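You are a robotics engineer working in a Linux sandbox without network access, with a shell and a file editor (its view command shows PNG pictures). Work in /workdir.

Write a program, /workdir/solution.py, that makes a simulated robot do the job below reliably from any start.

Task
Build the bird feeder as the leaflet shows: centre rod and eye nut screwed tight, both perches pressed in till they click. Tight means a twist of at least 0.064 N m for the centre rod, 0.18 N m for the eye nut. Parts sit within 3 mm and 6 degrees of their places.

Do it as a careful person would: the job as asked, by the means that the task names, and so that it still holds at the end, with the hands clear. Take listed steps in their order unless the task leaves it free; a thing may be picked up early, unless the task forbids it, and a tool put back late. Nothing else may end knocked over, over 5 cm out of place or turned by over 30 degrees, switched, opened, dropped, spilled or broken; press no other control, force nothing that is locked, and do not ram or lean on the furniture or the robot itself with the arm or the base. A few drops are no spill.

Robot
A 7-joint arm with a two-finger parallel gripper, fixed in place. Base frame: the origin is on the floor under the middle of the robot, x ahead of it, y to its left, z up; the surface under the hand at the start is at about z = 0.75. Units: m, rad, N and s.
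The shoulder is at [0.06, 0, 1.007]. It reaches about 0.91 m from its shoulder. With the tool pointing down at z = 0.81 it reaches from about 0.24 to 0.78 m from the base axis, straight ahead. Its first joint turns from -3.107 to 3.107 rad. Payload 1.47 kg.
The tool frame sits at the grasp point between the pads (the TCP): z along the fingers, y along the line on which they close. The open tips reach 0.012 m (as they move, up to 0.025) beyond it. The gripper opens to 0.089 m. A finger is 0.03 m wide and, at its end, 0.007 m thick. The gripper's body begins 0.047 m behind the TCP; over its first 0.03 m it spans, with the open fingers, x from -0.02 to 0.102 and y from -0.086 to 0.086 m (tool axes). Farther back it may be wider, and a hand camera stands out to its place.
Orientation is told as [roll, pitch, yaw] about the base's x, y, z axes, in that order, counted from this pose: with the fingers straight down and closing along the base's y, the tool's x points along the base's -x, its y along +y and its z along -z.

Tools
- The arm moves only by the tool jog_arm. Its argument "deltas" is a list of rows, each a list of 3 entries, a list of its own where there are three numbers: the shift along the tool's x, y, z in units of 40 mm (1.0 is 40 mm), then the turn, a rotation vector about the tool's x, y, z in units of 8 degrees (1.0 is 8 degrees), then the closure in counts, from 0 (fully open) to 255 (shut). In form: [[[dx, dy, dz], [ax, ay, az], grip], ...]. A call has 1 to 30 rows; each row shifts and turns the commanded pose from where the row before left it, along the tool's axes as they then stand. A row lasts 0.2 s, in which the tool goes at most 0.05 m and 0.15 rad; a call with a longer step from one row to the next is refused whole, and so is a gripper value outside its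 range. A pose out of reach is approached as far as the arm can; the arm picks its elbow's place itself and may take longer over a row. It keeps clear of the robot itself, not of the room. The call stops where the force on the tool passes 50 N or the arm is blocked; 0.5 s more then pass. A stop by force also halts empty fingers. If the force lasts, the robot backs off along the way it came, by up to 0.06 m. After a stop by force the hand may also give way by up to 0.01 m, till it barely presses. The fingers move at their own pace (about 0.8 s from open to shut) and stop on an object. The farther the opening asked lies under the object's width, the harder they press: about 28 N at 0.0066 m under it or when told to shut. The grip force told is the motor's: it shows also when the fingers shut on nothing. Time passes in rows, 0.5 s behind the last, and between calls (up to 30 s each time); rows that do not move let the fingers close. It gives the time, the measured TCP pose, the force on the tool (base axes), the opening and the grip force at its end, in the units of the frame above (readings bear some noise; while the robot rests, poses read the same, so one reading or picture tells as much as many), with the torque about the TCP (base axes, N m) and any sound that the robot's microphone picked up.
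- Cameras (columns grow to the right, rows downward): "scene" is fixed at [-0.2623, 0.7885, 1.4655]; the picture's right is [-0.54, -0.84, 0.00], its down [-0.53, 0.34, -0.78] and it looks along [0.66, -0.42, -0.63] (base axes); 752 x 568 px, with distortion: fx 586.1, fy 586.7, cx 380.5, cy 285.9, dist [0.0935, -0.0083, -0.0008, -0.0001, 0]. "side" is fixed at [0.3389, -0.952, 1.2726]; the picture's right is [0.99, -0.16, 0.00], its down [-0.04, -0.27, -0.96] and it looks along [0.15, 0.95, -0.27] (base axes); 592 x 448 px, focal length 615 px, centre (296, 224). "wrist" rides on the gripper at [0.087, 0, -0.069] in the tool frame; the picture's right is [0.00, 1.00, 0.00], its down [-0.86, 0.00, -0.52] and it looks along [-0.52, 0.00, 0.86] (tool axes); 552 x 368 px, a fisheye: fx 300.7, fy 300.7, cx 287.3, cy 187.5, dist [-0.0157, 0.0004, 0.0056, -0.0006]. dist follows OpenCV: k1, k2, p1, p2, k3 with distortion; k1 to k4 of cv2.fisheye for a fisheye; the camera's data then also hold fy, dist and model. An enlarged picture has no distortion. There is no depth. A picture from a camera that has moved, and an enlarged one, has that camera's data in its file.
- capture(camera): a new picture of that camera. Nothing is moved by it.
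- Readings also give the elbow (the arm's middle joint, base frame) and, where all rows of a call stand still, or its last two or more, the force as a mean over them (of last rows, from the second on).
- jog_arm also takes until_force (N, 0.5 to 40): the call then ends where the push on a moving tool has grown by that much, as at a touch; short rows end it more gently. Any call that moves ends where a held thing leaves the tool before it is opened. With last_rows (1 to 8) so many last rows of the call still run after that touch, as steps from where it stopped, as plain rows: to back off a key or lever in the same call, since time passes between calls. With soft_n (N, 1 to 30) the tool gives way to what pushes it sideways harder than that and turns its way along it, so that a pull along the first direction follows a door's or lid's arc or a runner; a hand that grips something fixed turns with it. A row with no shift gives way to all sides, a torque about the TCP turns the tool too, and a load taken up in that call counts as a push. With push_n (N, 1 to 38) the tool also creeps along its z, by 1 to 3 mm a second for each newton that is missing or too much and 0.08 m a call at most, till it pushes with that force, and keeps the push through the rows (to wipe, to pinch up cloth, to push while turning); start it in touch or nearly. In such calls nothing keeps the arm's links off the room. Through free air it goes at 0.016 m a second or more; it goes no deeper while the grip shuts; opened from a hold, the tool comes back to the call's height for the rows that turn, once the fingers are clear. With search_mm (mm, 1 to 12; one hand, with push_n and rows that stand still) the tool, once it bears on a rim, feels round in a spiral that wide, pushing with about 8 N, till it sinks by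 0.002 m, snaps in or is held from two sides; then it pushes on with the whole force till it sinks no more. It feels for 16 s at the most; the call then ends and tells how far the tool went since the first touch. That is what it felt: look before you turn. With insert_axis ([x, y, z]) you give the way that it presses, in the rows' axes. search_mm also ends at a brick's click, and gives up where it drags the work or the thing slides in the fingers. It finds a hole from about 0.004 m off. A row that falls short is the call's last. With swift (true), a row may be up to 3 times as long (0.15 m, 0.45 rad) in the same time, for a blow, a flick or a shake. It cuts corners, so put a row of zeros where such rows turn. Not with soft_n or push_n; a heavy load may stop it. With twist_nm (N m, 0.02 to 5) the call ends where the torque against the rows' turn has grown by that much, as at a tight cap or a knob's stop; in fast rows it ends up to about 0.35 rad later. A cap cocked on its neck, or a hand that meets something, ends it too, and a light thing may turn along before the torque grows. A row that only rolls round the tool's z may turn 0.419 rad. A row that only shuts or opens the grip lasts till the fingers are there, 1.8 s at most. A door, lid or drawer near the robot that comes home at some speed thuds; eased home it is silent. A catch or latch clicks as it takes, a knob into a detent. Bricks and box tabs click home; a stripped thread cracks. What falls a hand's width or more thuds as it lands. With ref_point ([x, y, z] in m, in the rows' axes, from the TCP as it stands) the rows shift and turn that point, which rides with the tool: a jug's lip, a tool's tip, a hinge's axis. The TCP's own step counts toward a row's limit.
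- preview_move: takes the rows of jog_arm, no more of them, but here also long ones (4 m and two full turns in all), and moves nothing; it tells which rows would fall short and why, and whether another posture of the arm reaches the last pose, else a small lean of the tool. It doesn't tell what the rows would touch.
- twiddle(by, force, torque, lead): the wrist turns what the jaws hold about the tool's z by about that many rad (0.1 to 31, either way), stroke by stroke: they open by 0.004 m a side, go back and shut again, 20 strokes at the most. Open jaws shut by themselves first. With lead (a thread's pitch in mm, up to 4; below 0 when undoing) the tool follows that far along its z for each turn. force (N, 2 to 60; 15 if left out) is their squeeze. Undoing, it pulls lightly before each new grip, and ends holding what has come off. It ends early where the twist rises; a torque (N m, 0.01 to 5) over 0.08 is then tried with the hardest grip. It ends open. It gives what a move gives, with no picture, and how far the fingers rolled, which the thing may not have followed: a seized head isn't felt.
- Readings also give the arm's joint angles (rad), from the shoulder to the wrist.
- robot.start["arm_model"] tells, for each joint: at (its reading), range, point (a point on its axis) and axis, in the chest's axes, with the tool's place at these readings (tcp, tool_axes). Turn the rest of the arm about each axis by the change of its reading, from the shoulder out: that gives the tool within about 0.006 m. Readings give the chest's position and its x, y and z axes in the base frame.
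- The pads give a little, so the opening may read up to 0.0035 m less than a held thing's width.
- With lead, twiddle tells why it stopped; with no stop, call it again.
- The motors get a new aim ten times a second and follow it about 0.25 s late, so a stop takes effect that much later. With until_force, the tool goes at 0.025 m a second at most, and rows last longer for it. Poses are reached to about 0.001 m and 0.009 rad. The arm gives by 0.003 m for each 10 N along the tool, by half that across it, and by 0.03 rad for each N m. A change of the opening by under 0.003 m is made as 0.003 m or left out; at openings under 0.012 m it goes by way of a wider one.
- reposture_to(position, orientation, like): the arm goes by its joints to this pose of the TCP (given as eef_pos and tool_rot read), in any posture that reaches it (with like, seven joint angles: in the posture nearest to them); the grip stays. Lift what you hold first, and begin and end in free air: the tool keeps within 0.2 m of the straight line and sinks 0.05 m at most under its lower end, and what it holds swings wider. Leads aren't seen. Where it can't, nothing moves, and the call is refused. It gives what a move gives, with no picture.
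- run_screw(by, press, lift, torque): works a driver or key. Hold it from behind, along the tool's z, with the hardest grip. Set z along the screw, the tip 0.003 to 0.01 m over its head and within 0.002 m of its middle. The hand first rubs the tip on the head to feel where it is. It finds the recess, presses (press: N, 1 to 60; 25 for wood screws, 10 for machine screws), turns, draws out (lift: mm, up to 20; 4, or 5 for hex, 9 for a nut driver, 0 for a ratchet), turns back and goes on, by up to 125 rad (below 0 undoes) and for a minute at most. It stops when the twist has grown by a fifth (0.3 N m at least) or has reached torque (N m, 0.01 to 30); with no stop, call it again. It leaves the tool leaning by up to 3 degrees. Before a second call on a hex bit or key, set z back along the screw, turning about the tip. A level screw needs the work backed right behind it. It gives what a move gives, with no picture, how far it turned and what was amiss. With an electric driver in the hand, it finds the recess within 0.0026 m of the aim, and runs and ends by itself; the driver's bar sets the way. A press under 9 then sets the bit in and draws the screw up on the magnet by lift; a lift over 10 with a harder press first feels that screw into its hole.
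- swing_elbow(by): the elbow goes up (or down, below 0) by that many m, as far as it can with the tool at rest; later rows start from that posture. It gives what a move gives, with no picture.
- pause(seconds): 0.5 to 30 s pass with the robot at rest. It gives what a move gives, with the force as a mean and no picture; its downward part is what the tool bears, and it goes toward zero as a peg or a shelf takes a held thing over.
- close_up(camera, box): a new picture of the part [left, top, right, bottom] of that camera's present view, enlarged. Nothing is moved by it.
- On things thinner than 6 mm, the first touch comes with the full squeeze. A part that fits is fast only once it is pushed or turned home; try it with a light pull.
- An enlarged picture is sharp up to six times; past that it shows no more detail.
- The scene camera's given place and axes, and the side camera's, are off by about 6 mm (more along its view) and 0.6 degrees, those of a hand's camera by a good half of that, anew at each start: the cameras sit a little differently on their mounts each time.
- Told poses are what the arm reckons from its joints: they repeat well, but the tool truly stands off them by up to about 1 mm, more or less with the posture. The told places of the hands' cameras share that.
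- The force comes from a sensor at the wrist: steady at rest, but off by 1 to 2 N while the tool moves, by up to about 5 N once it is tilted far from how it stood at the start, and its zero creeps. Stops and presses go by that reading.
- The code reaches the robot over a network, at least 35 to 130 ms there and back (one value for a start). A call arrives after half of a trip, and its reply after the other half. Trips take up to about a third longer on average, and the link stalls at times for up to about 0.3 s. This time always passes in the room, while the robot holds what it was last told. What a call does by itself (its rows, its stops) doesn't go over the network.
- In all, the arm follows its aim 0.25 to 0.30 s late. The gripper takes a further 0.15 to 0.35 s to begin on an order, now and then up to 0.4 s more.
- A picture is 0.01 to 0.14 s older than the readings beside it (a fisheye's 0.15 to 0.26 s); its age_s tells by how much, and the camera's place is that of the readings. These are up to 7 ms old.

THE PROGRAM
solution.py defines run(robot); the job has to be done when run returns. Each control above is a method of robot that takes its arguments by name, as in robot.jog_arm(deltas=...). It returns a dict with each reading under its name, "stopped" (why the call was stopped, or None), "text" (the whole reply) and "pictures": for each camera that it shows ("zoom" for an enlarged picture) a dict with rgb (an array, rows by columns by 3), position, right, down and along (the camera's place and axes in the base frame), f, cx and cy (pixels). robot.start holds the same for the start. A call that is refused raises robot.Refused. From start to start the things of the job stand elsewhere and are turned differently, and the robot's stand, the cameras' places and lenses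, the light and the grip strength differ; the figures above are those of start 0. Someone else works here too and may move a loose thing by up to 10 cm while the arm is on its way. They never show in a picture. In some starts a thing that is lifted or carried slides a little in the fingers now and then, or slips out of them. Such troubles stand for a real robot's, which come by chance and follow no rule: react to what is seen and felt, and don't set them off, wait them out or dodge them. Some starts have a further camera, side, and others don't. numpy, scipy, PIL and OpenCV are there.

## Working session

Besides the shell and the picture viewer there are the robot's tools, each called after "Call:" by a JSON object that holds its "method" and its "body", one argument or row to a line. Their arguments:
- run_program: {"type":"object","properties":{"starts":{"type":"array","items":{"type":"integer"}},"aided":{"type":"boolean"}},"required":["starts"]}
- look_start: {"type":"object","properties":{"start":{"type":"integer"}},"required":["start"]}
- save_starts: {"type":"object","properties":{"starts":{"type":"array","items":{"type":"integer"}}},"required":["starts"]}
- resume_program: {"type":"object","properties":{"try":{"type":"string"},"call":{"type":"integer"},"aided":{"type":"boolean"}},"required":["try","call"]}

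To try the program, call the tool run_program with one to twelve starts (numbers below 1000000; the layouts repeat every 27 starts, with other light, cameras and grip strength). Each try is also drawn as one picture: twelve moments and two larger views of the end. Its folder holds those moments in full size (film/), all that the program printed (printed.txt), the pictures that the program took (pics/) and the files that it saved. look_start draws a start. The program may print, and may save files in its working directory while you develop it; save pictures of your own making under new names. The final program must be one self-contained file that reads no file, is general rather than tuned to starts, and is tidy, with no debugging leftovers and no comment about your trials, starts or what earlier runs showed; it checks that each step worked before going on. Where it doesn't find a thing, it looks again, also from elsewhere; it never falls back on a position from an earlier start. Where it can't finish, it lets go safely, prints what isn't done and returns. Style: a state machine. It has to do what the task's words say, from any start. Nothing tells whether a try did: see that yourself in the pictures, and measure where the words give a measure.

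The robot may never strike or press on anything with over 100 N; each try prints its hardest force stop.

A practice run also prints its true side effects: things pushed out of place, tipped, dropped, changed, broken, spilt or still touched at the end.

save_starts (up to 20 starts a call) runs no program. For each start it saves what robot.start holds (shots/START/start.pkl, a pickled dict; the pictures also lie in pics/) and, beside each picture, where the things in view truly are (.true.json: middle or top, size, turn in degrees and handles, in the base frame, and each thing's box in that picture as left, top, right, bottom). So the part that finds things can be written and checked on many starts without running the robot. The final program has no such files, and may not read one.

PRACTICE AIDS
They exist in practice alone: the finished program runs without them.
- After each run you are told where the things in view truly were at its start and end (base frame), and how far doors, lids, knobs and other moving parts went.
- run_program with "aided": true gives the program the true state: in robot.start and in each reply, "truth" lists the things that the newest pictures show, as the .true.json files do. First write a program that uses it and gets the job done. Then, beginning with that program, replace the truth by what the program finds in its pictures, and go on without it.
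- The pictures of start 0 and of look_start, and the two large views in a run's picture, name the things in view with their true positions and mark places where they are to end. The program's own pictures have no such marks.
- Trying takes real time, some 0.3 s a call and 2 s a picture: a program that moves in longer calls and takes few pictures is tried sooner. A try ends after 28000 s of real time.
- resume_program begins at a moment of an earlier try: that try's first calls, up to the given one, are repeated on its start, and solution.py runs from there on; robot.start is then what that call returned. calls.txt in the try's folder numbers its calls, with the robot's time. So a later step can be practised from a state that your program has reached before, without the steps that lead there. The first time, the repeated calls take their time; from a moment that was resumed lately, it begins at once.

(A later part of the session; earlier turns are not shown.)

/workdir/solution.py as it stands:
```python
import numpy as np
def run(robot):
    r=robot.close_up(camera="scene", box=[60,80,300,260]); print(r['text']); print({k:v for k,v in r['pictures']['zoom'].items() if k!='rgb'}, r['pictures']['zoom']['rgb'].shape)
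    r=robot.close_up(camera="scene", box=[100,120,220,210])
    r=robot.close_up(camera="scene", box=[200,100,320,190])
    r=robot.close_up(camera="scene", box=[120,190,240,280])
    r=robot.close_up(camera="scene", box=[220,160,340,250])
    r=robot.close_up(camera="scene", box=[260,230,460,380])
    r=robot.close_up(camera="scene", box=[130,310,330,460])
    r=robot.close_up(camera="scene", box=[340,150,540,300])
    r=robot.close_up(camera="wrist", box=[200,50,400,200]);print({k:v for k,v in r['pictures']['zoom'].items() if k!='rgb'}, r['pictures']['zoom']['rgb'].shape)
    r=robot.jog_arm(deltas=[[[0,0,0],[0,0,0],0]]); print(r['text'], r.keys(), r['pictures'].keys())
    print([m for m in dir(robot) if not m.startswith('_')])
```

View /tmp/a.png

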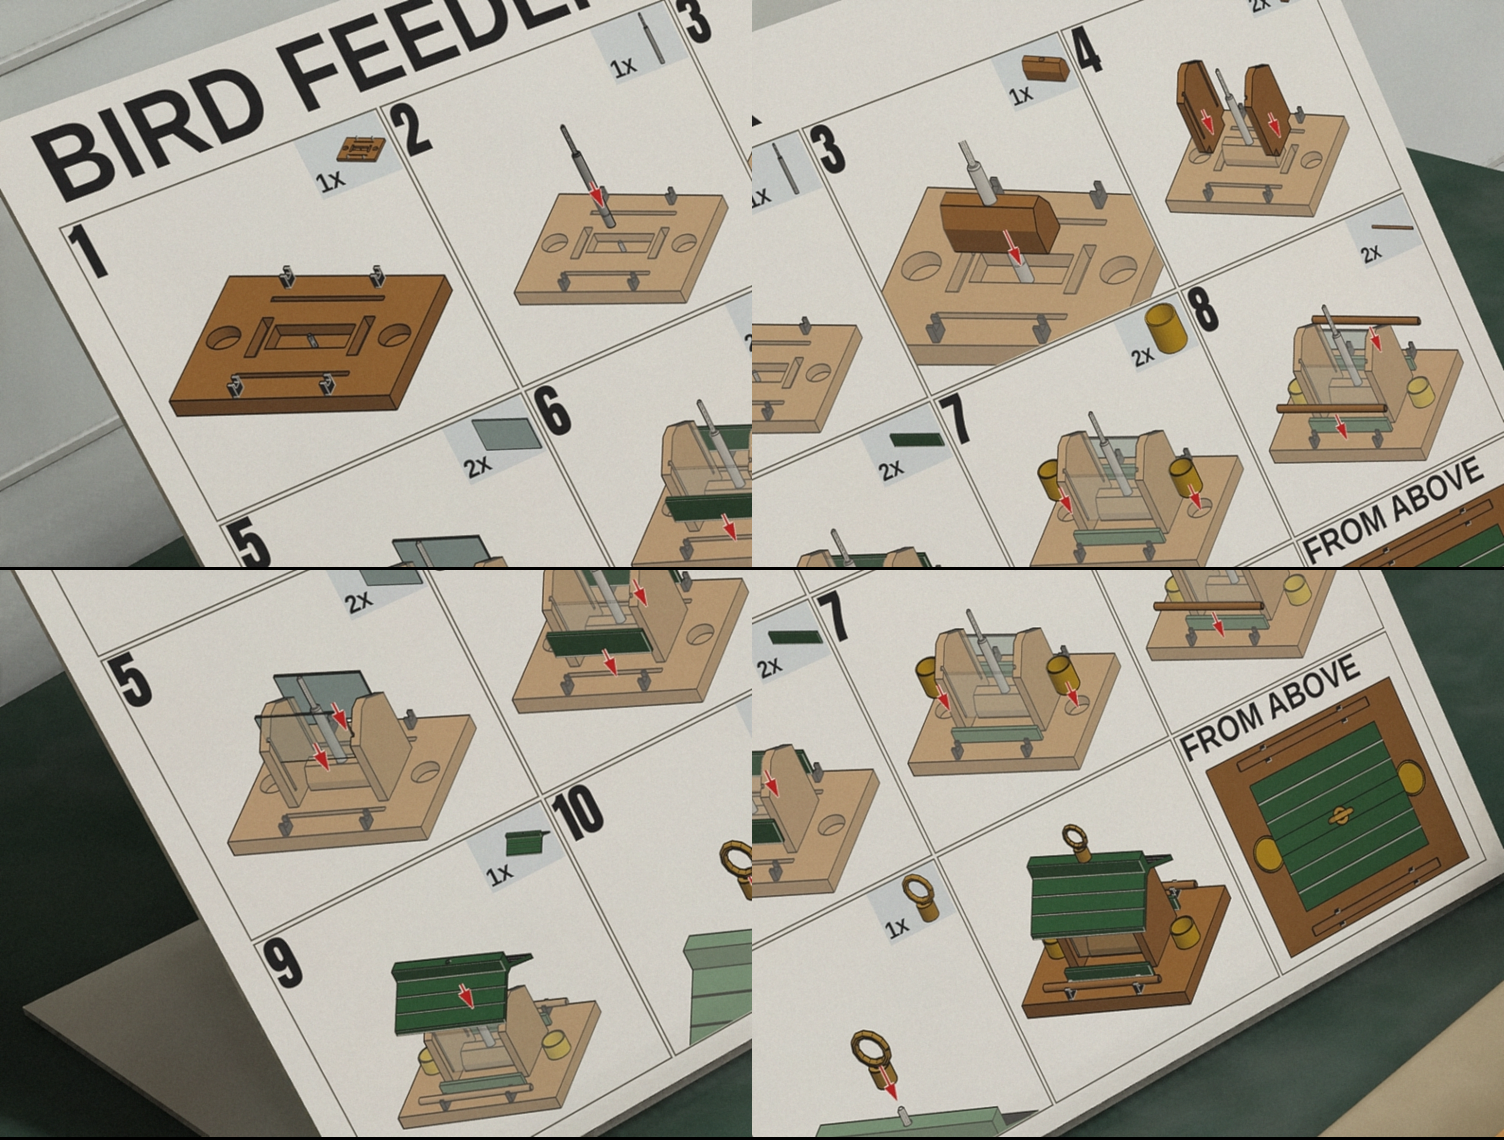

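View /tmp/b.png

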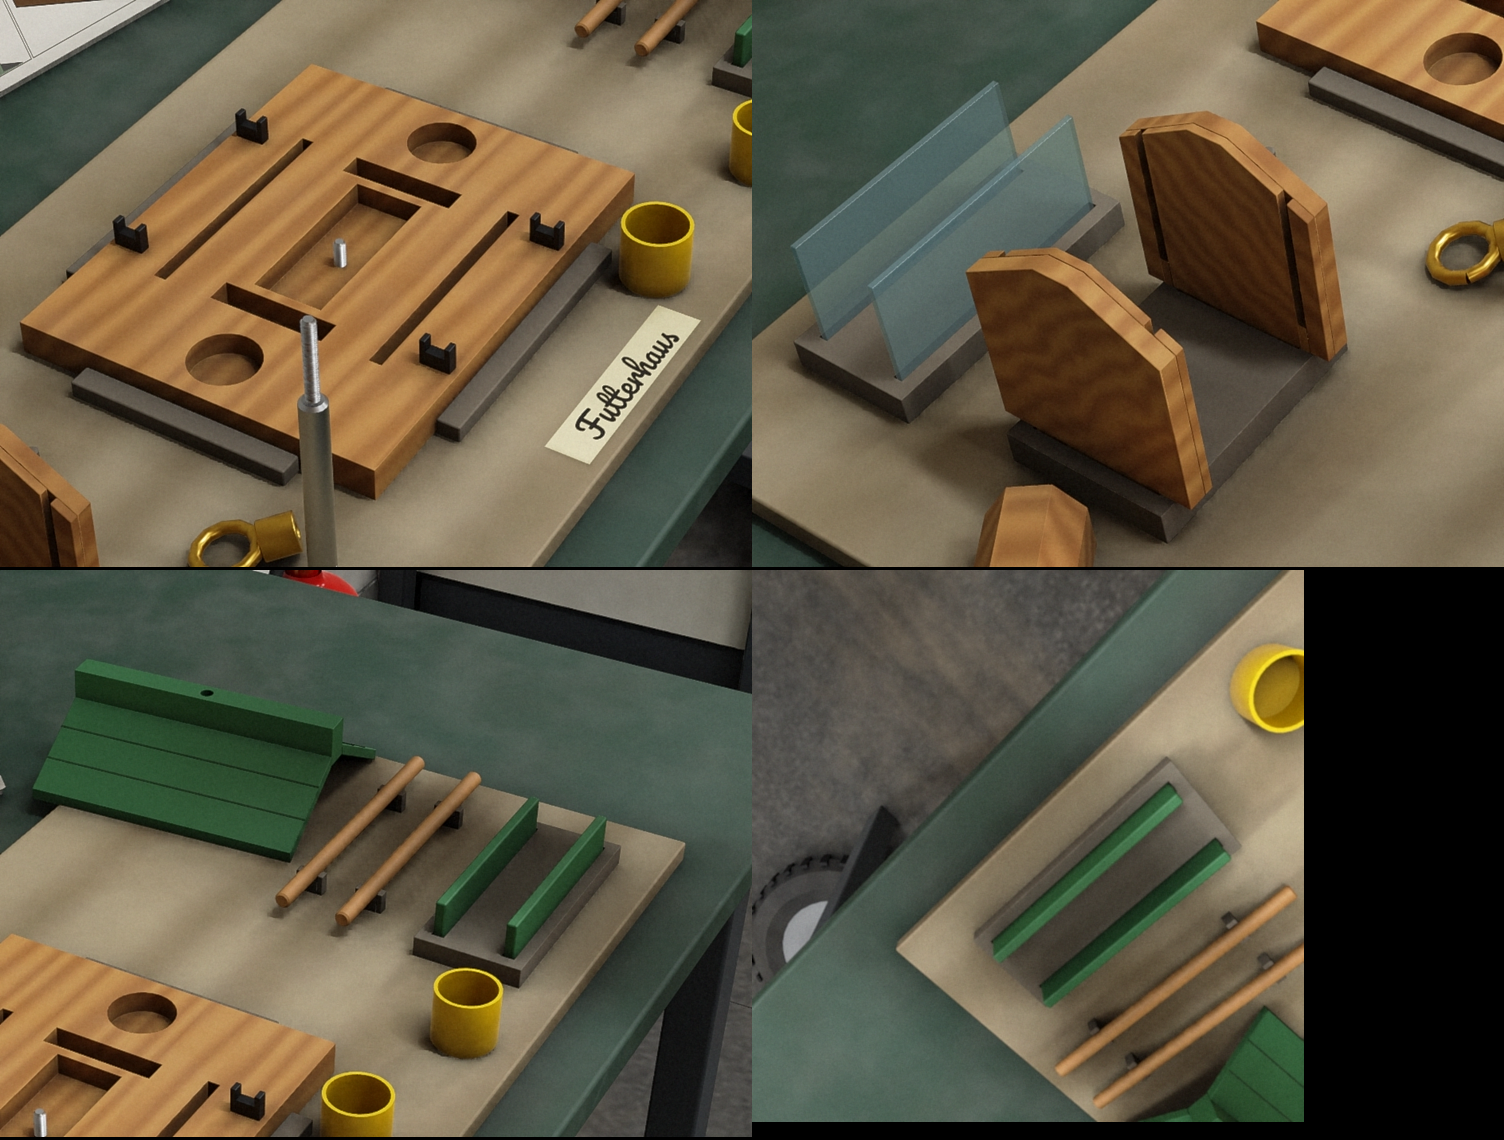

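```bash
mkdir -p /workdir/dev; cd /workdir/dev; cat > plib.py <<'E'
import numpy as np, cv2, pickle
from scipy.spatial.transform import Rotation as Rot
R0=np.diag([-1.,1.,-1.])
def rx(a): return Rot.from_rotvec([a,0,0]).as_matrix()
def ry(a): return Rot.from_rotvec([0,a,0]).as_matrix()
def rz(a): return Rot.from_rotvec([0,0,a]).as_matrix()
D=np.radians
class P:
    def __init__(s,robot):
        s.r=robot; s.last=robot.start; s.grip=0; s.log=[]
        s.wc=robot.start['pictures'].get('wrist') if robot.start.get('pictures') else None
    def pose(s):
        return np.array(s.last['eef_pos']), Rot.from_euler('xyz',s.last['tool_rot']).as_matrix()@R0
    def rows(s,p0,Ra,p1,Rb,step=0.04,astep=0.12):
        rv=Rot.from_matrix(Ra.T@Rb).as_rotvec()
        n=int(max(1,np.ceil(np.linalg.norm(p1-p0)/step),np.ceil(np.linalg.norm(rv)/astep)))
        out=[]
        for k in range(n):
            Rk=Ra@Rot.from_rotvec(rv*k/n).as_matrix()
            out.append([list(Rk.T@(p1-p0)/n/0.04),list(rv/n/D(8)),s.grip])
        return out
    def jog(s,rows,**kw):
        for i in range(0,len(rows),30):
            s.last=s.r.jog_arm(deltas=[[[float(x) for x in a],[float(x) for x in b],int(g)] for a,b,g in rows[i:i+30]],**kw)
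            if s.last['stopped']: print('stopped:',s.last['stopped']); break
        return s.last
    def move(s,p,R,step=0.04,**kw):
        p0,Ra=s.pose()
        s.jog(s.rows(p0,Ra,np.array(p,float),R,step),**kw)
        p1,Rb=s.pose()
        return np.linalg.norm(p1-p), np.linalg.norm(Rot.from_matrix(Rb.T@R).as_rotvec())
    def go(s,p,R,like=None):
        kw=dict(position=[float(x) for x in p],orientation=[float(x) for x in Rot.from_matrix(R@R0).as_euler('xyz')])
        if like is not None: kw['like']=like
        s.last=s.r.reposture_to(**kw)
    def setgrip(s,g):
        s.grip=g; s.jog([[[0,0,0],[0,0,0],g]]); return s.last['finger_gap']
    def wristcam(s):
        p,R=s.pose()
        A=np.array([[0,1,0],[-0.856,0,-0.517],[-0.517,0,0.856]]).T
        return dict(position=p+R@np.array([0.087,0,-0.069]),right=R@A[:,0],down=R@A[:,1],along=R@A[:,2],f=300.7,cx=287.3,cy=187.5,model='fisheye')
    def zoom(s,cam,pts,tag=''):
        c=s.wristcam() if cam=='wrist' else s.r.start['pictures'][cam]
        X=(np.array(pts)-c['position'])@np.array([c['right'],c['down'],c['along']]).T
        uv=X[:,:2]/X[:,2:]
        if c.get('model')=='fisheye':
            r=np.linalg.norm(uv,axis=1,keepdims=True)+1e-9; uv=uv*np.arctan(r)/r
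        uv=uv*c['f']+[c['cx'],c['cy']]
        W,H=(552,368) if cam=='wrist' else c['rgb'].shape[1::-1]
        lo=np.maximum(uv.min(0),0); hi=np.minimum(uv.max(0),[W,H])
        box=[int(lo[0]),int(lo[1]),int(hi[0]),int(hi[1])]
        try:
            r=s.r.close_up(camera=cam,box=box)
        except s.r.Refused as e:
            print('refused',box,e); return
        z=r['pictures']['zoom']; p,R=s.pose()
        s.log.append(dict(tag=tag,cam=cam,pic=z,p=p,R=R,gap=s.last['finger_gap'],q=s.last['joint angles'],box=box))
        print(len(s.log),tag,cam,box,z['rgb'].shape,z['f'],z['cx'],z['cy'])
        return z
    def save(s,name='log.pkl'): pickle.dump(s.log,open(name,'wb'))
def cube(c,h):
    return [np.array(c)+np.array([a,b,d])*h for a in(-1,1) for b in(-1,1) for d in(-1,1)]
def boardframe(truth):
    rod=[x for x in truth if 'rod' in x['name']][0]; pe=[x for x in truth if 'perch' in x['name']][0]
    Rb=rz(D(pe['yaw'])); c=np.array(rod['centre'])-Rb@np.array([-0.175,-0.105,0]); c[2]=0.762
    return c,Rb
def viewpose(target,dist,yaw,pitch):
    # tool x (camera side) horizontal direction = yaw; pitch>0: camera looks more steeply down
    R=rz(yaw+np.pi)@R0@ry(pitch)
    along=R@np.array([-0.517,0,0.856])
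    return np.array(target)-along*dist-R@np.array([0.087,0,-0.069]),R
E
cat > p1.py <<'E'
def run(robot):
    s=P(robot); tr=robot.start['truth']
    tr=tr['things'] if isinstance(tr,dict) else tr
    c,Rb=boardframe(tr); by=np.arctan2(Rb[1,0],Rb[0,0]); W=lambda x,y,z:c+Rb@np.array([x,y,z])/1000
    print(c,by)
    sc=robot.start['pictures']['side']
    # gripper portraits
    for yaw in (0,np.pi/2):
        R=rz(yaw-0.157)@R0; p=np.array([0.45,-0.15,1.0])
        s.go(p,R); print(s.last['text'])
        for g in (0,128,200,255):
            print(g,s.setgrip(g))
            s.zoom('side',[p+[-0.12,0,-0.04],p+[0.12,0,0.2]],f'grip{g}')
        s.zoom('side',[p+[-0.2,0,-0.04],p+[0.2,0,0.4]],f'arm')
        s.setgrip(0)
    def view(t,dist,yaw,pitch,half,tag):
        p,R=viewpose(W(*t),dist,by+D(yaw),D(pitch))
        try: s.go(p,R)
        except robot.Refused as e: print('REF',tag,e); return
        print(tag,s.last['eef_pos'],s.last['joint angles'],s.last['stopped'])
        s.zoom('wrist',cube(W(*t),np.array(half)/1000),tag)
    for yaw,pitch in ((-80,31),(0,0),(90,0),(180,0),(0,31),(180,31),(-60,-10)):
        view((0,0,20),0.33,yaw,pitch,(110,110,0),'floor')
        s.zoom('wrist',cube(W(0,0,20),np.array((50,50,0))/1000),'floorc')
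    for yaw,pitch in ((-80,31),(0,0),(180,0),(-60,-10),(0,-20)):
        view((-295,-10,60),0.33,yaw,pitch,(65,65,40),'gables')
        s.zoom('wrist',cube(W(-295,103,30),np.array((50,50,30))/1000),'panes')
    for yaw,pitch in ((-80,31),(0,0),(180,0)):
        view((305,-70,15),0.3,yaw,pitch,(90,90,0),'troughs')
    s.save()
E
cat plib.py p1.py > ../solution.py; cd ..; python3 -c "
import sys; sys.path.insert(0,'dev')
from plib import *
for pitch in (0,31):
    p,R=viewpose([0,0,0],0.3,0,D(pitch)); print(p,R[:,0],R@np.array([-0.517,0,0.856]))
"
```

```text
[ 6.8100000e-02 -8.3398447e-18  1.8780000e-01] [ 1.0000000e+00 -1.2246468e-16  0.0000000e+00] [-5.17000000e-01  6.33142395e-17 -8.56000000e-01]
[-3.83510573e-02  4.69664996e-18  1.96050112e-01] [ 8.57167301e-01 -1.04972719e-16  5.15038075e-01] [-2.28290234e-03  2.79574904e-19 -1.00000989e+00]
```

Call:
{"method": "run_program", "body": {
  "starts": [0],
  "aided": true
}}

```text
start 0: the program ran to its end; ended at 71 s after 61 calls; force stops 0; side effects: none; picture: runs/004_start0/film.png
truly, at the start (base frame, m): seed wedge middle [0.185, 0.66, 0.78], turned -163.0 degrees; gable wall middle [0.23, 0.619, 0.82], turned -45.0 degrees; clear pane middle [0.324, 0.656, 0.796], turned -45.0 degrees; trough board middle [0.59, 0.081, 0.78], turned -45.0 degrees; seed cup middle [0.56, 0.256, 0.778], turned 34.0 degrees; gable wall middle [0.286, 0.562, 0.82], turned 135.0 degrees; clear pane middle [0.352, 0.684, 0.796], turned -45.0 degrees; trough board middle [0.619, 0.11, 0.78], turned -45.0 degrees; seed cup middle [0.503, 0.565, 0.778], turned 60.0 degrees; feeder roof middle [0.776, 0.214, 0.79], turned 148.0 degrees; centre rod middle [0.276, 0.438, 0.835], turned -45.0 degrees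; perch middle [0.661, 0.138, 0.775], turned -45.0 degrees; perch middle [0.687, 0.163, 0.775], turned -45.0 degrees; eye nut middle [0.215, 0.424, 0.769], turned -27.0 degrees; feeder floor middle [0.474, 0.389, 0.778], turned -45.0 degrees; feeder project board middle [0.47, 0.385, 0.764], turned -45.0 degrees
truly, at the end (base frame, m): seed wedge middle [0.185, 0.66, 0.78], turned -163.0 degrees; gable wall middle [0.23, 0.619, 0.82], turned -45.0 degrees; clear pane middle [0.324, 0.656, 0.796], turned -45.0 degrees; trough board middle [0.59, 0.081, 0.78], turned -45.0 degrees; seed cup middle [0.56, 0.256, 0.778], turned 34.0 degrees; gable wall middle [0.286, 0.562, 0.82], turned 135.0 degrees; clear pane middle [0.352, 0.684, 0.796], turned -45.0 degrees; trough board middle [0.619, 0.11, 0.78], turned -45.0 degrees; seed cup middle [0.503, 0.565, 0.778], turned 60.0 degrees; feeder roof middle [0.776, 0.214, 0.79], turned 148.0 degrees; centre rod middle [0.276, 0.438, 0.835], turned -45.0 degrees; perch middle [0.661, 0.138, 0.775], turned -45.0 degrees; perch middle [0.687, 0.163, 0.775], turned -45.0 degrees; eye nut middle [0.215, 0.424, 0.769], turned -27.0 degrees; feeder floor middle [0.474, 0.389, 0.778], turned -45.0 degrees; feeder project board middle [0.47, 0.385, 0.764], turned -45.0 degrees
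00.3
floor [0.5338, 0.4469, 0.9954] [0.522, 0.73, 0.438, 0.969, -0.284, 1.499, 0.096] None
14 floor wrist [154, 39, 419, 280] (552, 552, 3) 527.6 277.7 340.1
15 floorc wrist [223, 125, 350, 235] (552, 552, 3) 1267.2 279.5 308.9
floor [0.4151, 0.4474, 0.9953] [0.379, 0.393, 0.648, 1.531, -0.241, 1.297, -1.307] None
16 floor wrist [153, 40, 418, 282] (552, 552, 3) 528.3 280.2 336.9
17 floorc wrist [222, 126, 349, 237] (552, 552, 3) 1267.2 284.0 302.4
floor [0.4474, 0.4153, 1.0081] [1.309, 0.41, -0.358, 1.48, -0.4, 1.393, 1.85] None
18 floor wrist [155, 55, 420, 320] (552, 552, 3) 539.1 275.3 275.8
19 floorc wrist [224, 124, 351, 251] (552, 552, 3) 1265.9 274.9 275.8
floor [0.5005, 0.3615, 1.0083] [0.129, 0.469, 0.469, 1.415, 0.323, 1.435, -1.85] None
20 floor wrist [156, 55, 420, 320] (552, 552, 3) 539.1 274.1 275.8
21 floorc wrist [224, 124, 351, 251] (552, 552, 3) 1265.9 274.9 275.8
floor [0.4428, 0.2731, 0.9777] [-1.051, -0.763, 1.299, 2.084, 0.922, 1.34, 1.773] None
22 floor wrist [153, 71, 388, 258] (552, 552, 3) 627.2 320.1 333.8
23 floorc wrist [227, 140, 338, 224] (552, 552, 3) 1463.9 300.0 303.6
REF gables it found no way there; nothing moved
24 panes wrist [372, 257, 438, 323] (552, 552, 3) 1814.3 -536.0 -433.1
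gables [0.3175, 0.5304, 1.0352] [-1.225, -1.026, 1.48, 1.236, 1.07, 1.819, 1.384] None
25 gables wrist [196, 96, 377, 273] (552, 552, 3) 858.0 278.5 285.6
26 panes wrist [134, 113, 253, 236] (552, 552, 3) 1197.2 689.3 335.7
gables [0.1998, 0.6479, 1.035] [-1.672, -1.271, 0.548, 0.374, 2.485, 2.18, -1.122] None
27 gables wrist [196, 94, 378, 271] (552, 552, 3) 851.5 276.8 291.9
28 panes wrist [320, 110, 440, 234] (552, 552, 3) 1186.9 -130.1 346.6
gables [0.2272, 0.4747, 1.018] [0.672, 0.665, 1.044, 1.241, 2.52, -1.365, 0.326] None
29 gables wrist [201, 105, 357, 258] (552, 552, 3) 1010.2 306.7 298.2
30 panes wrist [195, 178, 290, 266] (552, 552, 3) 1647.4 536.3 74.5
gables [0.3661, 0.4825, 0.9941] [0.775, 0.297, 0.117, 1.628, 0.34, 1.204, 1.552] None
31 gables wrist [199, 96, 375, 256] (552, 552, 3) 883.1 276.8 313.4
32 panes wrist [134, 105, 253, 220] (552, 552, 3) 1188.0 688.2 389.9
REF troughs it found no way there; nothing moved
troughs [0.6892, 0.0736, 0.9651] [0.159, 0.593, -0.063, 1.223, 0.037, 1.328, 0.883] None
33 troughs wrist [165, 58, 406, 274] (552, 552, 3) 603.6 280.5 329.2
troughs [0.5919, 0.1718, 0.965] [-0.218, 0.358, 0.627, 1.66, -0.22, 1.194, -1.899] None
34 troughs wrist [166, 57, 407, 275] (552, 552, 3) 602.7 277.9 329.3
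```

```bash
cd /workdir; ls runs; ls runs/*_start0
```

```text
003_start5
004_start0
calls.txt
film
film.png
log.pkl
pics
printed.txt
solution.py
```

```bash
cd /workdir; head -c 2500 runs/004_start0/printed.txt; cat > dev/mont.py <<'E'
import sys, pickle, numpy as np
from PIL import Image, ImageDraw
def mont(ims,cols,out,labels=None,size=None):
    ims=[Image.fromarray(i) if isinstance(i,np.ndarray) else i for i in ims]
    if size: ims=[i.resize((size,int(size*i.height/i.width)),Image.LANCZOS) for i in ims]
    w=max(i.width for i in ims); h=max(i.height for i in ims)
    W=Image.new('RGB',(w*cols,h*((len(ims)+cols-1)//cols)))
    for j,i in enumerate(ims):
        W.paste(i,((j%cols)*w,(j//cols)*h))
        if labels: ImageDraw.Draw(W).text(((j%cols)*w+3,(j//cols)*h+3),str(labels[j]),fill=(255,0,255))
    W.save(out)
if __name__=='__main__':
    L=pickle.load(open(sys.argv[1],'rb')); idx=[int(x) for x in sys.argv[3].split(',')]
    mont([L[i-1]['pic']['rgb'] for i in idx],int(sys.argv[2]),'/tmp/a.png',idx,int(sys.argv[4]) if len(sys.argv)>4 else None)
E
python3 dev/mont.py runs/004_start0/log.pkl 3 1,2,4,6,9,10
```

```text
[0.4739899  0.38850253 0.762     ] -0.7853981633974484
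clock: 5.8
eef_pos: [0.4496, -0.1501, 1.0]
tool_rot: [-0.004, 0.0, -0.159]
wrist_force: [0.2, -0.2, -0.4]
moment: [0.03, 0.03, 0.0]
finger_gap: 0.0888
grip_force: 0.3
joint angles: [-2.112, -1.175, 1.107, 2.058, 0.993, 1.754, 2.122]
elbow: [0.2351, 0.2, 1.142]
chest position: [-0.0002, 0.0003, 1.007]
chest axes: [[1.0, 0.0, 0.0], [0.0, 1.0, 0.0], [0.0, 0.0, 1.0]]
0 0.0888
1 grip0 side [198, 107, 373, 286] (448, 592, 3) 1540.3 322.3 292.8
128 0.044
2 grip128 side [198, 107, 373, 286] (448, 592, 3) 1540.3 322.3 292.8
200 0.0189
3 grip200 side [198, 107, 373, 286] (448, 592, 3) 1540.3 322.3 292.8
255 0.0
4 grip255 side [198, 107, 373, 286] (448, 592, 3) 1540.3 322.3 292.8
5 arm side [138, 0, 440, 290] (448, 592, 3) 950.7 306.8 346.0
clock: 15.3
eef_pos: [0.4497, -0.1495, 0.9994]
tool_rot: [0.002, 0.002, 1.417]
wrist_force: [0.2, 0.4, -0.4]
moment: [-0.02, 0.05, -0.01]
finger_gap: 0.0888
grip_force: 0.0
joint angles: [-1.222, -0.279, 0.778, 2.149, 0.206, 1.203, 1.183]
elbow: [0.0789, 0.0552, 1.299]
chest position: [-0.0002, 0.0003, 1.007]
chest axes: [[1.0, 0.0, 0.0], [0.0, 1.0, -0.0001], [0.0, 0.0001, 1.0]]
0 0.0888
6 grip0 side [198, 107, 373, 286] (448, 592, 3) 1540.3 322.3 292.8
128 0.0445
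7 grip128 side [198, 107, 373, 286] (448, 592, 3) 1540.3 322.3 292.8
200 0.0192
8 grip200 side [198, 107, 373, 286] (448, 592, 3) 1540.3 322.3 292.8
255 0.0
9 grip255 side [198, 107, 373, 286] (448, 592, 3) 1540.3 322.3 292.8
10 arm side [138, 0, 440, 290] (448, 592, 3) 950.7 306.8 346.0
REF floor it found no way there; nothing moved
11 floorc wrist [288, 352, 338, 368] (552, 552, 3) 2059.2 71.1 -1072.9
floor [0.5341, 0.3286, 0.9953] [-0.037, 0.475, 0.838, 1.491, -0.354, 1.337, 1.618] None
12 floor wrist [155, 41, 419, 282] (552, 552, 3) 531.4 276.6 335.9
13 floorc wrist [224, 127, 350, 237] (552, 552, 3) 1277.7 277.2 300.3
floor [0.5338, 0.4469, 0.9954] [0.522, 0.73, 0.438, 0.969, -0.284, 1.499, 0.096] None
14 floor wrist [154, 39, 419, 280] (552, 552, 3) 527.6 277.7 340.1
15 floorc wrist [223, 125, 350, 235] (552, 552, 3) 1267.2 279.5 308.9
floor [0.4151, 0.4474, 0.9953] [0.379, 0.393, 0.648, 1.531, -0.241, 1.297, -1.307] None
16 floor wrist [153, 40, 418, 282] (552, 552, 3) 528.3 280.2 336.9
17 floorc wrist [222, 126, 349, 237] (552, 552, 3) 1267.2 284.0 302.4
floor [0.4474, 0.4153, 1.0081] [1.309, 0.41, -0.358, 1.48, -0.4, 1.393, 1.85] None
18 floor wrist [155, 55, 420, 320] (552, 552, 3) 539.1 275.3 275.8
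19 flo
```

View /tmp/a.png

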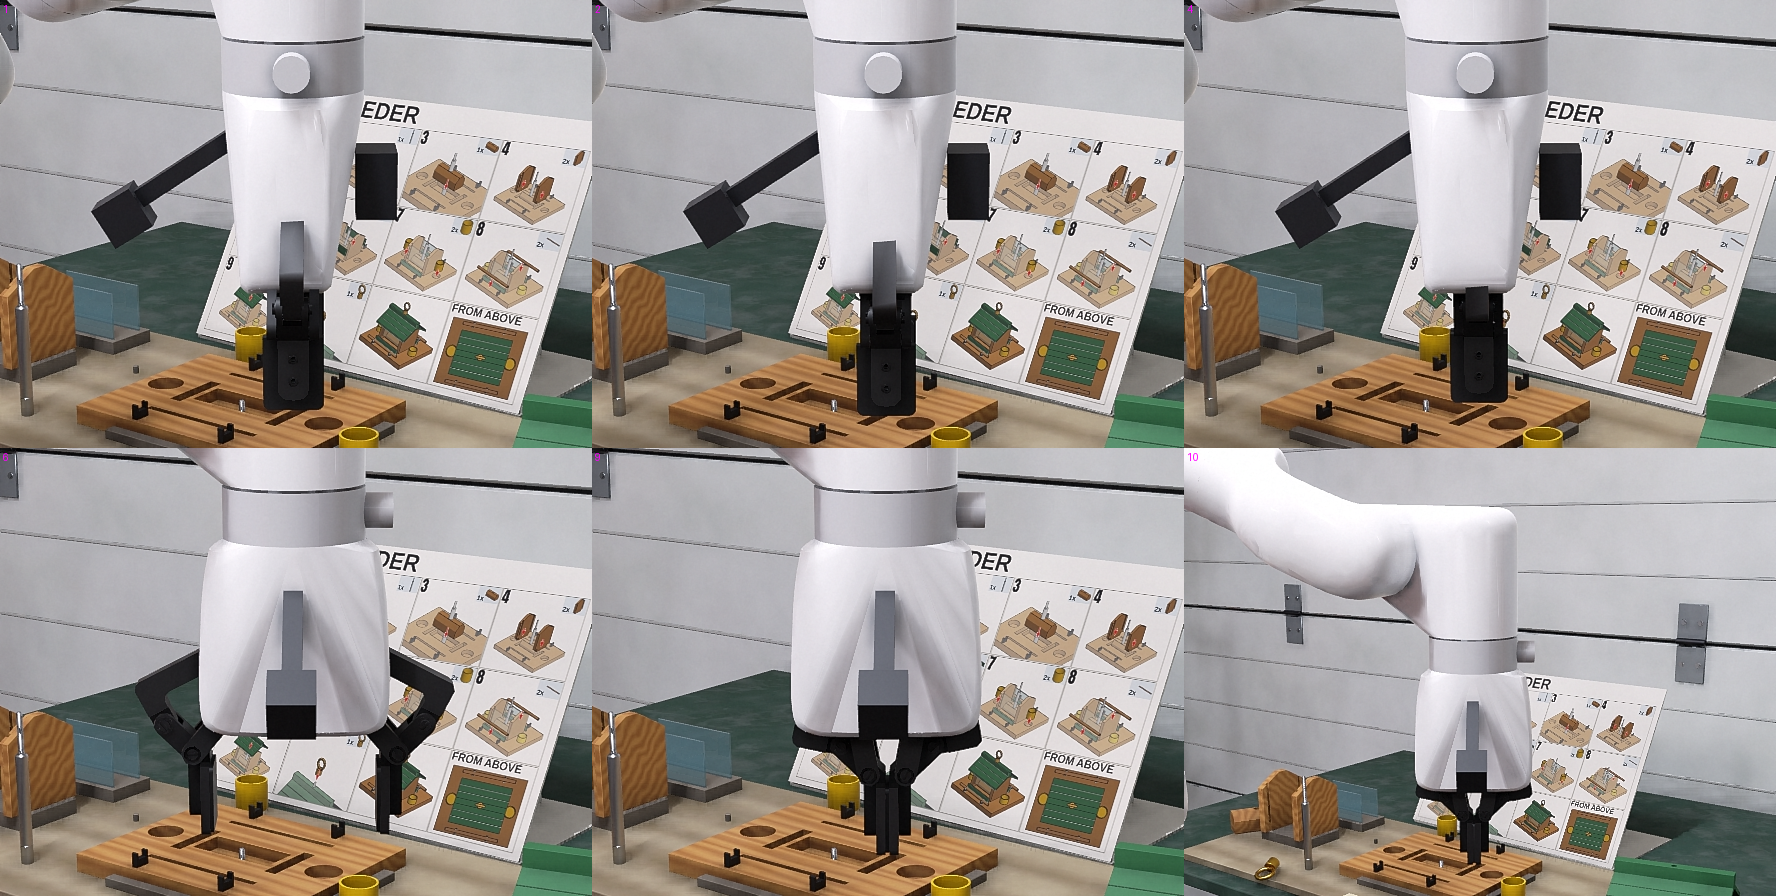

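```bash
cd /workdir; python3 dev/mont.py runs/004_start0/log.pkl 3 18,19,14,25,27,33
```

```text
(no output)
```

View /tmp/a.png

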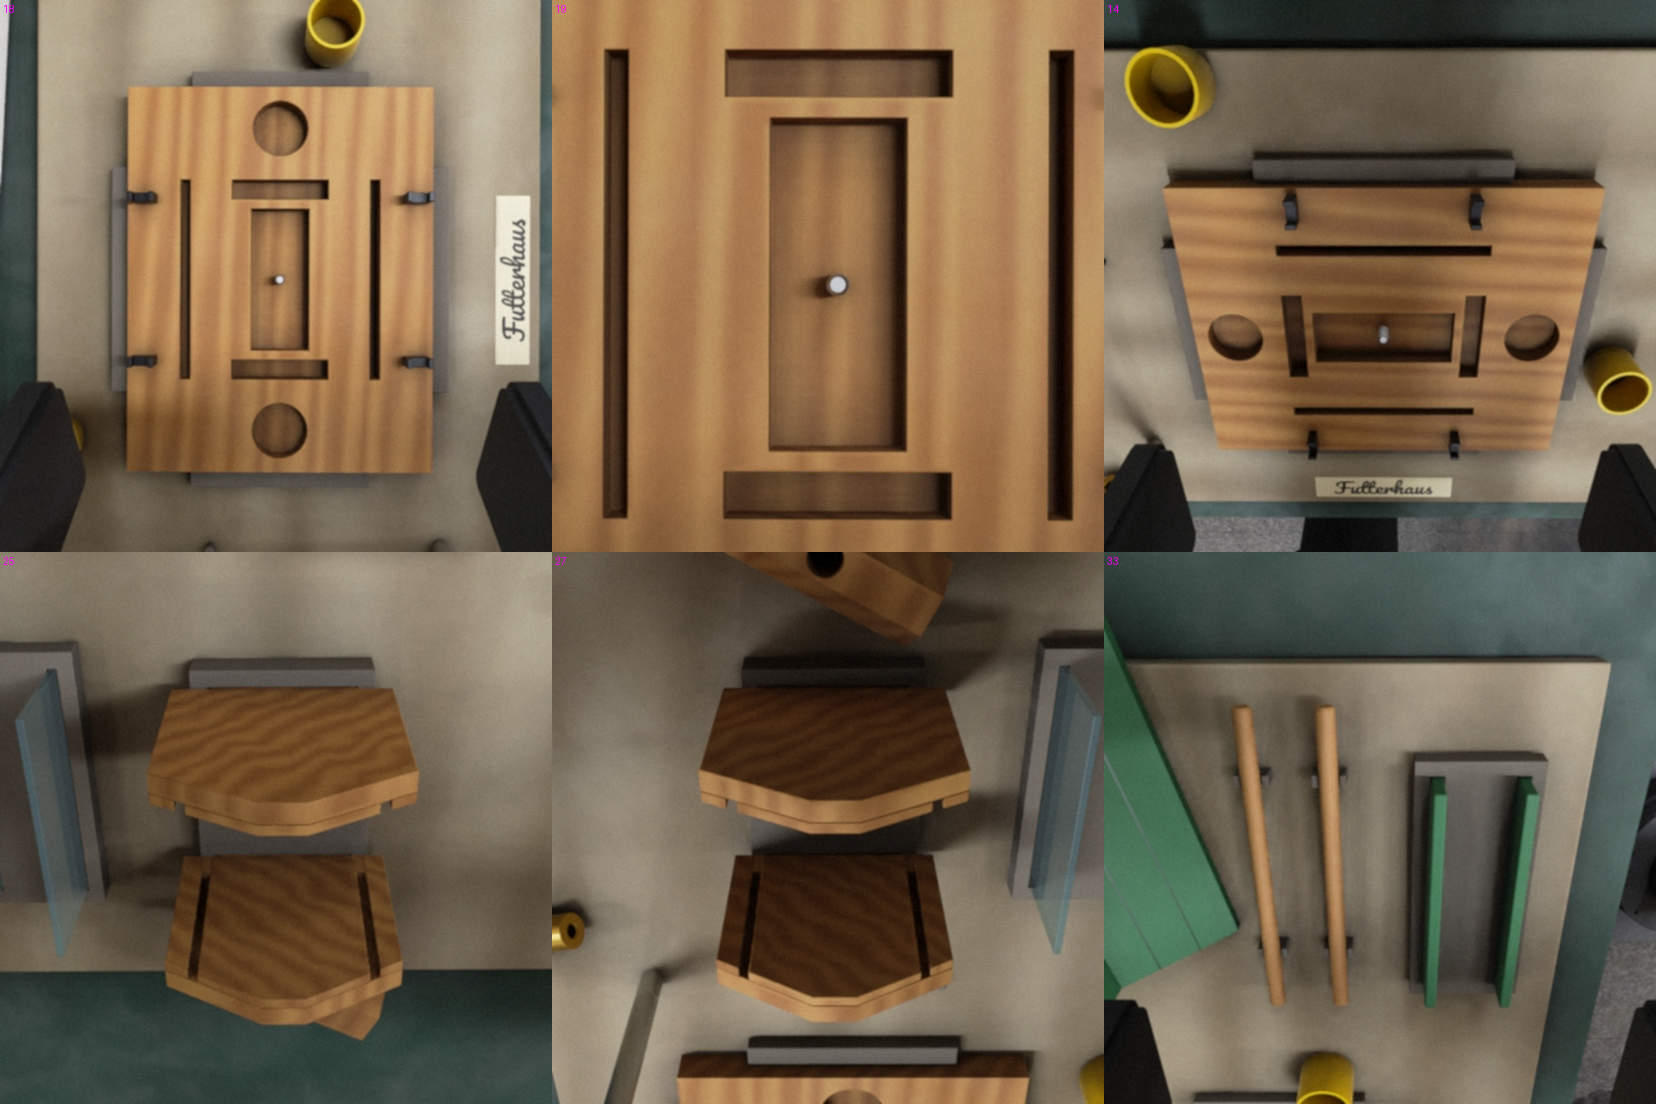

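```bash
cd /workdir/dev; cat > p2.py <<'E'
def run(robot):
    s=P(robot); tr=robot.start['truth']
    tr=tr['things'] if isinstance(tr,dict) else tr
    c,Rb=boardframe(tr); by=np.arctan2(Rb[1,0],Rb[0,0]); W=lambda x,y,z:c+Rb@np.array([x,y,z])/1000
    R=Rb@R0; p=W(80,40,80)
    def show(tag,p,R):
        p1,R1=s.pose(); print(tag,'t',s.last['clock'],'dp',(R.T@(p1-p)*1000).round(1),'dr',(Rot.from_matrix(R.T@R1).as_rotvec()*1000).round(0),s.last['wrist_force'],s.last.get('mean force'),s.last['moment'],s.last['stopped'])
    s.move(W(80,40,200),R); show('far',W(80,40,200),R)
    s.move(p,R); show('first',p,R)
    for i in range(3):
        s.jog([[[0,0,0],[0,0,0],0]]); show('still',p,R)
    for i in range(3):
        s.move(p,R); show('corr',p,R)
    for d in (0.2,0.2,0.2,0.5,0.5,1,1,-0.2,-0.2,-0.5,-0.5,-1,-1,5,-5,20,-20):
        s.jog([[[0,d/40,0],[0,0,0],0]]); show(f'y{d}',p,R)
    for d in (0.2,0.2,0.2,0.5,0.5,1,1,-0.2,-0.2,-0.5,-0.5,-1,-1,5,-5):
        s.jog([[[d/40,0,0],[0,0,0],0]]); show(f'x{d}',p,R)
    for d in (0.1,0.1,0.2,0.5,-0.1,-0.1,-0.2,-0.5):
        s.jog([[[0,0,0],[0,0,d/8],0]]); show(f'rz{d}',p,R)
    for d in (0.1,0.1,0.2,0.5,-0.1,-0.1,-0.2,-0.5):
        s.jog([[[0,0,0],[d/8,0,0],0]]); show(f'rx{d}',p,R)
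    for d in (5,5,5,-5,-5,-5):
        s.jog([[[0,0,d/40],[0,0,0],0]]); show(f'z{d}',p,R)
    s.setgrip(255); show('shut',p,R)
    s.move(W(80,40,50),R); show('pre',p,R)
    s.jog([[[0,0,0.05],[0,0,0],255]]*20,until_force=3); show('touch',p,R); print(s.last['text'])
    s.jog([[[0,0,0],[0,0,0],255]]*2); show('still',p,R)
    s.jog([[[0,0,0.025],[0,0,0],255]]*1); show('1mm',p,R)
    s.jog([[[0,0,0.025],[0,0,0],255]]*1); show('1mm',p,R)
    s.jog([[[0,0,0],[0,0,0],255]]*2); show('still',p,R)
    s.jog([[[0,0,0],[0,0,0],255]]*8,push_n=15); show('push',p,R); print(s.last['text'])
    s.jog([[[0,0,0],[0,0,0],255]]*2); show('still',p,R)
    s.jog([[[0,0,-0.25],[0,0,0],255]]*1); show('up10',p,R)
    s.jog([[[0,0,0.0125],[0,0,0],255]]*30,until_force=2); show('touch',p,R)
    s.jog([[[0,0,-0.25],[0,0,0],255]]*2); show('up20',p,R)
    print(s.r.preview_move(deltas=[[[0,20,0],[0,0,0],255]])['text'])
E
cat plib.py p2.py > ../solution.py
```

```text
(no output)
```

Call:
{"method": "run_program", "body": {
  "starts": [0],
  "aided": true
}}

```text
start 0: the program ran to its end; ended at 70 s after 75 calls; force stops 0; side effects: none; picture: runs/005_start0/film.png
truly, at the start (base frame, m): seed wedge middle [0.185, 0.66, 0.78], turned -163.0 degrees; gable wall middle [0.23, 0.619, 0.82], turned -45.0 degrees; clear pane middle [0.324, 0.656, 0.796], turned -45.0 degrees; trough board middle [0.59, 0.081, 0.78], turned -45.0 degrees; seed cup middle [0.56, 0.256, 0.778], turned 34.0 degrees; gable wall middle [0.286, 0.562, 0.82], turned 135.0 degrees; clear pane middle [0.352, 0.684, 0.796], turned -45.0 degrees; trough board middle [0.619, 0.11, 0.78], turned -45.0 degrees; seed cup middle [0.503, 0.565, 0.778], turned 60.0 degrees; feeder roof middle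 [0.776, 0.214, 0.79], turned 148.0 degrees; centre rod middle [0.276, 0.438, 0.835], turned -45.0 degrees; perch middle [0.661, 0.138, 0.775], turned -45.0 degrees; perch middle [0.687, 0.163, 0.775], turned -45.0 degrees; eye nut middle [0.215, 0.424, 0.769], turned -27.0 degrees; feeder floor middle [0.474, 0.389, 0.778], turned -45.0 degrees; feeder project board middle [0.47, 0.385, 0.764], turned -45.0 degrees
truly, at the end (base frame, m): seed wedge middle [0.185, 0.66, 0.78], turned -163.0 degrees; gable wall middle [0.23, 0.619, 0.82], turned -45.0 degrees; clear pane middle [0.324, 0.656, 0.796], turned -45.0 degrees; trough board middle [0.59, 0.081, 0.78], turned -45.0 degrees; seed cup middle [0.56, 0.256, 0.778], turned 34.0 degrees; gable wall middle [0.286, 0.562, 0.82], turned 135.0 degrees; clear pane middle [0.352, 0.684, 0.796], turned -45.0 degrees; trough board middle [0.619, 0.11, 0.78], turned -45.0 degrees; seed cup middle [0.503, 0.565, 0.778], turned 60.0 degrees; feeder roof middle [0.776, 0.214, 0.79], turned 148.0 degrees; centre rod middle [0.276, 0.438, 0.835], turned -45.0 degrees; perch middle [0.661, 0.138, 0.775], turned -45.0 degrees; perch middle [0.687, 0.163, 0.775], turned -45.0 degrees; eye nut middle [0.215, 0.424, 0.769], turned -27.0 degrees; feeder floor middle [0.474, 0.389, 0.778], turned -45.0 degrees; feeder project board middle [0.47, 0.385, 0.764], turned -45.0 degrees
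ed pose now lies on the row's line, as far along as the tool got
clock: 57.4
eef_pos: [0.559, 0.3602, 0.8043]
tool_rot: [-0.002, 0.003, -0.782]
wrist_force: [0.0, -0.6, 0.1]
moment: [0.08, 0.01, 0.0]
finger_gap: 0.0
grip_force: 21.3
joint angles: [0.66, 0.672, -0.044, 1.569, 0.038, 0.902, -1.759]
elbow: [0.2379, 0.135, 1.2029]
joints allow a turn about the tool's z of: [5.236, -1.745]
chest position: [-0.0002, 0.0003, 1.007]
chest axes: [[1.0, 0.0, 0.0], [0.0, 1.0, 0.0], [0.0, 0.0, 1.0]]
stopped in row 6: the force on the tool changed by as much as was asked; the commanded pose now lies on the row's line, as far along as the tool got
still t 58.4 dp [-0.1  0.  37.7] dr [ 2.  3. -3.] [-0.1, -0.5, 0.0] [-0.14, -0.72, 0.28] [0.07, -0.01, 0.0] None
1mm t 60.0 dp [-0.1  0.2 37.8] dr [ 2.  2. -3.] [-1.5, -1.5, 3.7] None [0.02, -0.02, -0.01] None
1mm t 60.9 dp [-0.1  0.2 37.8] dr [ 2.  2. -3.] [-2.4, -2.1, 5.6] None [0.01, -0.01, -0.01] None
still t 61.9 dp [-0.1  0.2 37.8] dr [ 2.  2. -3.] [-2.5, -2.1, 5.5] [-2.39, -2.14, 5.59] [0.01, -0.02, -0.01] None
push t 64.1 dp [-0.1  0.2 37.9] dr [ 2.  2. -3.] [-7.1, -5.6, 15.3] [-6.63, -5.11, 14.03] [-0.06, 0.12, -0.02] None
clock: 64.1
eef_pos: [0.559, 0.3603, 0.8041]
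tool_rot: [-0.002, 0.002, -0.782]
wrist_force: [-7.1, -5.6, 15.3]
mean force: [-6.63, -5.11, 14.03]
moment: [-0.06, 0.12, -0.02]
finger_gap: 0.0
grip_force: 21.8
joint angles: [0.66, 0.674, -0.044, 1.567, 0.037, 0.902, -1.756]
elbow: [0.238, 0.1349, 1.2029]
joints allow a turn about the tool's z of: [5.236, -1.745]
chest position: [-0.0006, -0.0, 1.007]
chest axes: [[1.0, 0.0, 0.0004], [0.0, 1.0, 0.0003], [-0.0004, -0.0003, 1.0]]
still t 65.1 dp [-0.1  0.2 37.9] dr [ 2.  2. -3.] [-7.3, -5.5, 15.1] [-7.08, -5.49, 15.17] [-0.07, 0.08, -0.02] None
up10 t 66.7 dp [-0.2  0.  35.7] dr [ 2.  3. -3.] [0.2, -0.4, 0.2] None [0.05, 0.02, 0.01] None
stopped: stopped in row 9: the force on the tool changed by as much as was asked; the commanded pose now lies on the row's line, as far along as the tool got
touch t 69.1 dp [-0.3  0.4 37.7] dr [ 2.  3. -3.] [0.4, 0.1, 0.4] None [-0.02, 0.05, 0.0] stopped in row 9: the force on the tool changed by as much as was asked; the commanded pose now lies on the row's line, as far along as the tool got
up20 t 70.1 dp [-0.1 -0.4 17.5] dr [ 2.  3. -3.] [-0.2, 0.3, -0.2] None [-0.05, -0.03, 0.01] None
would fall short: row 1 (row 1: the arm is stretched; short by 0.693 m and 0.0 rad; no clear posture reaches the last pose from here)
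```

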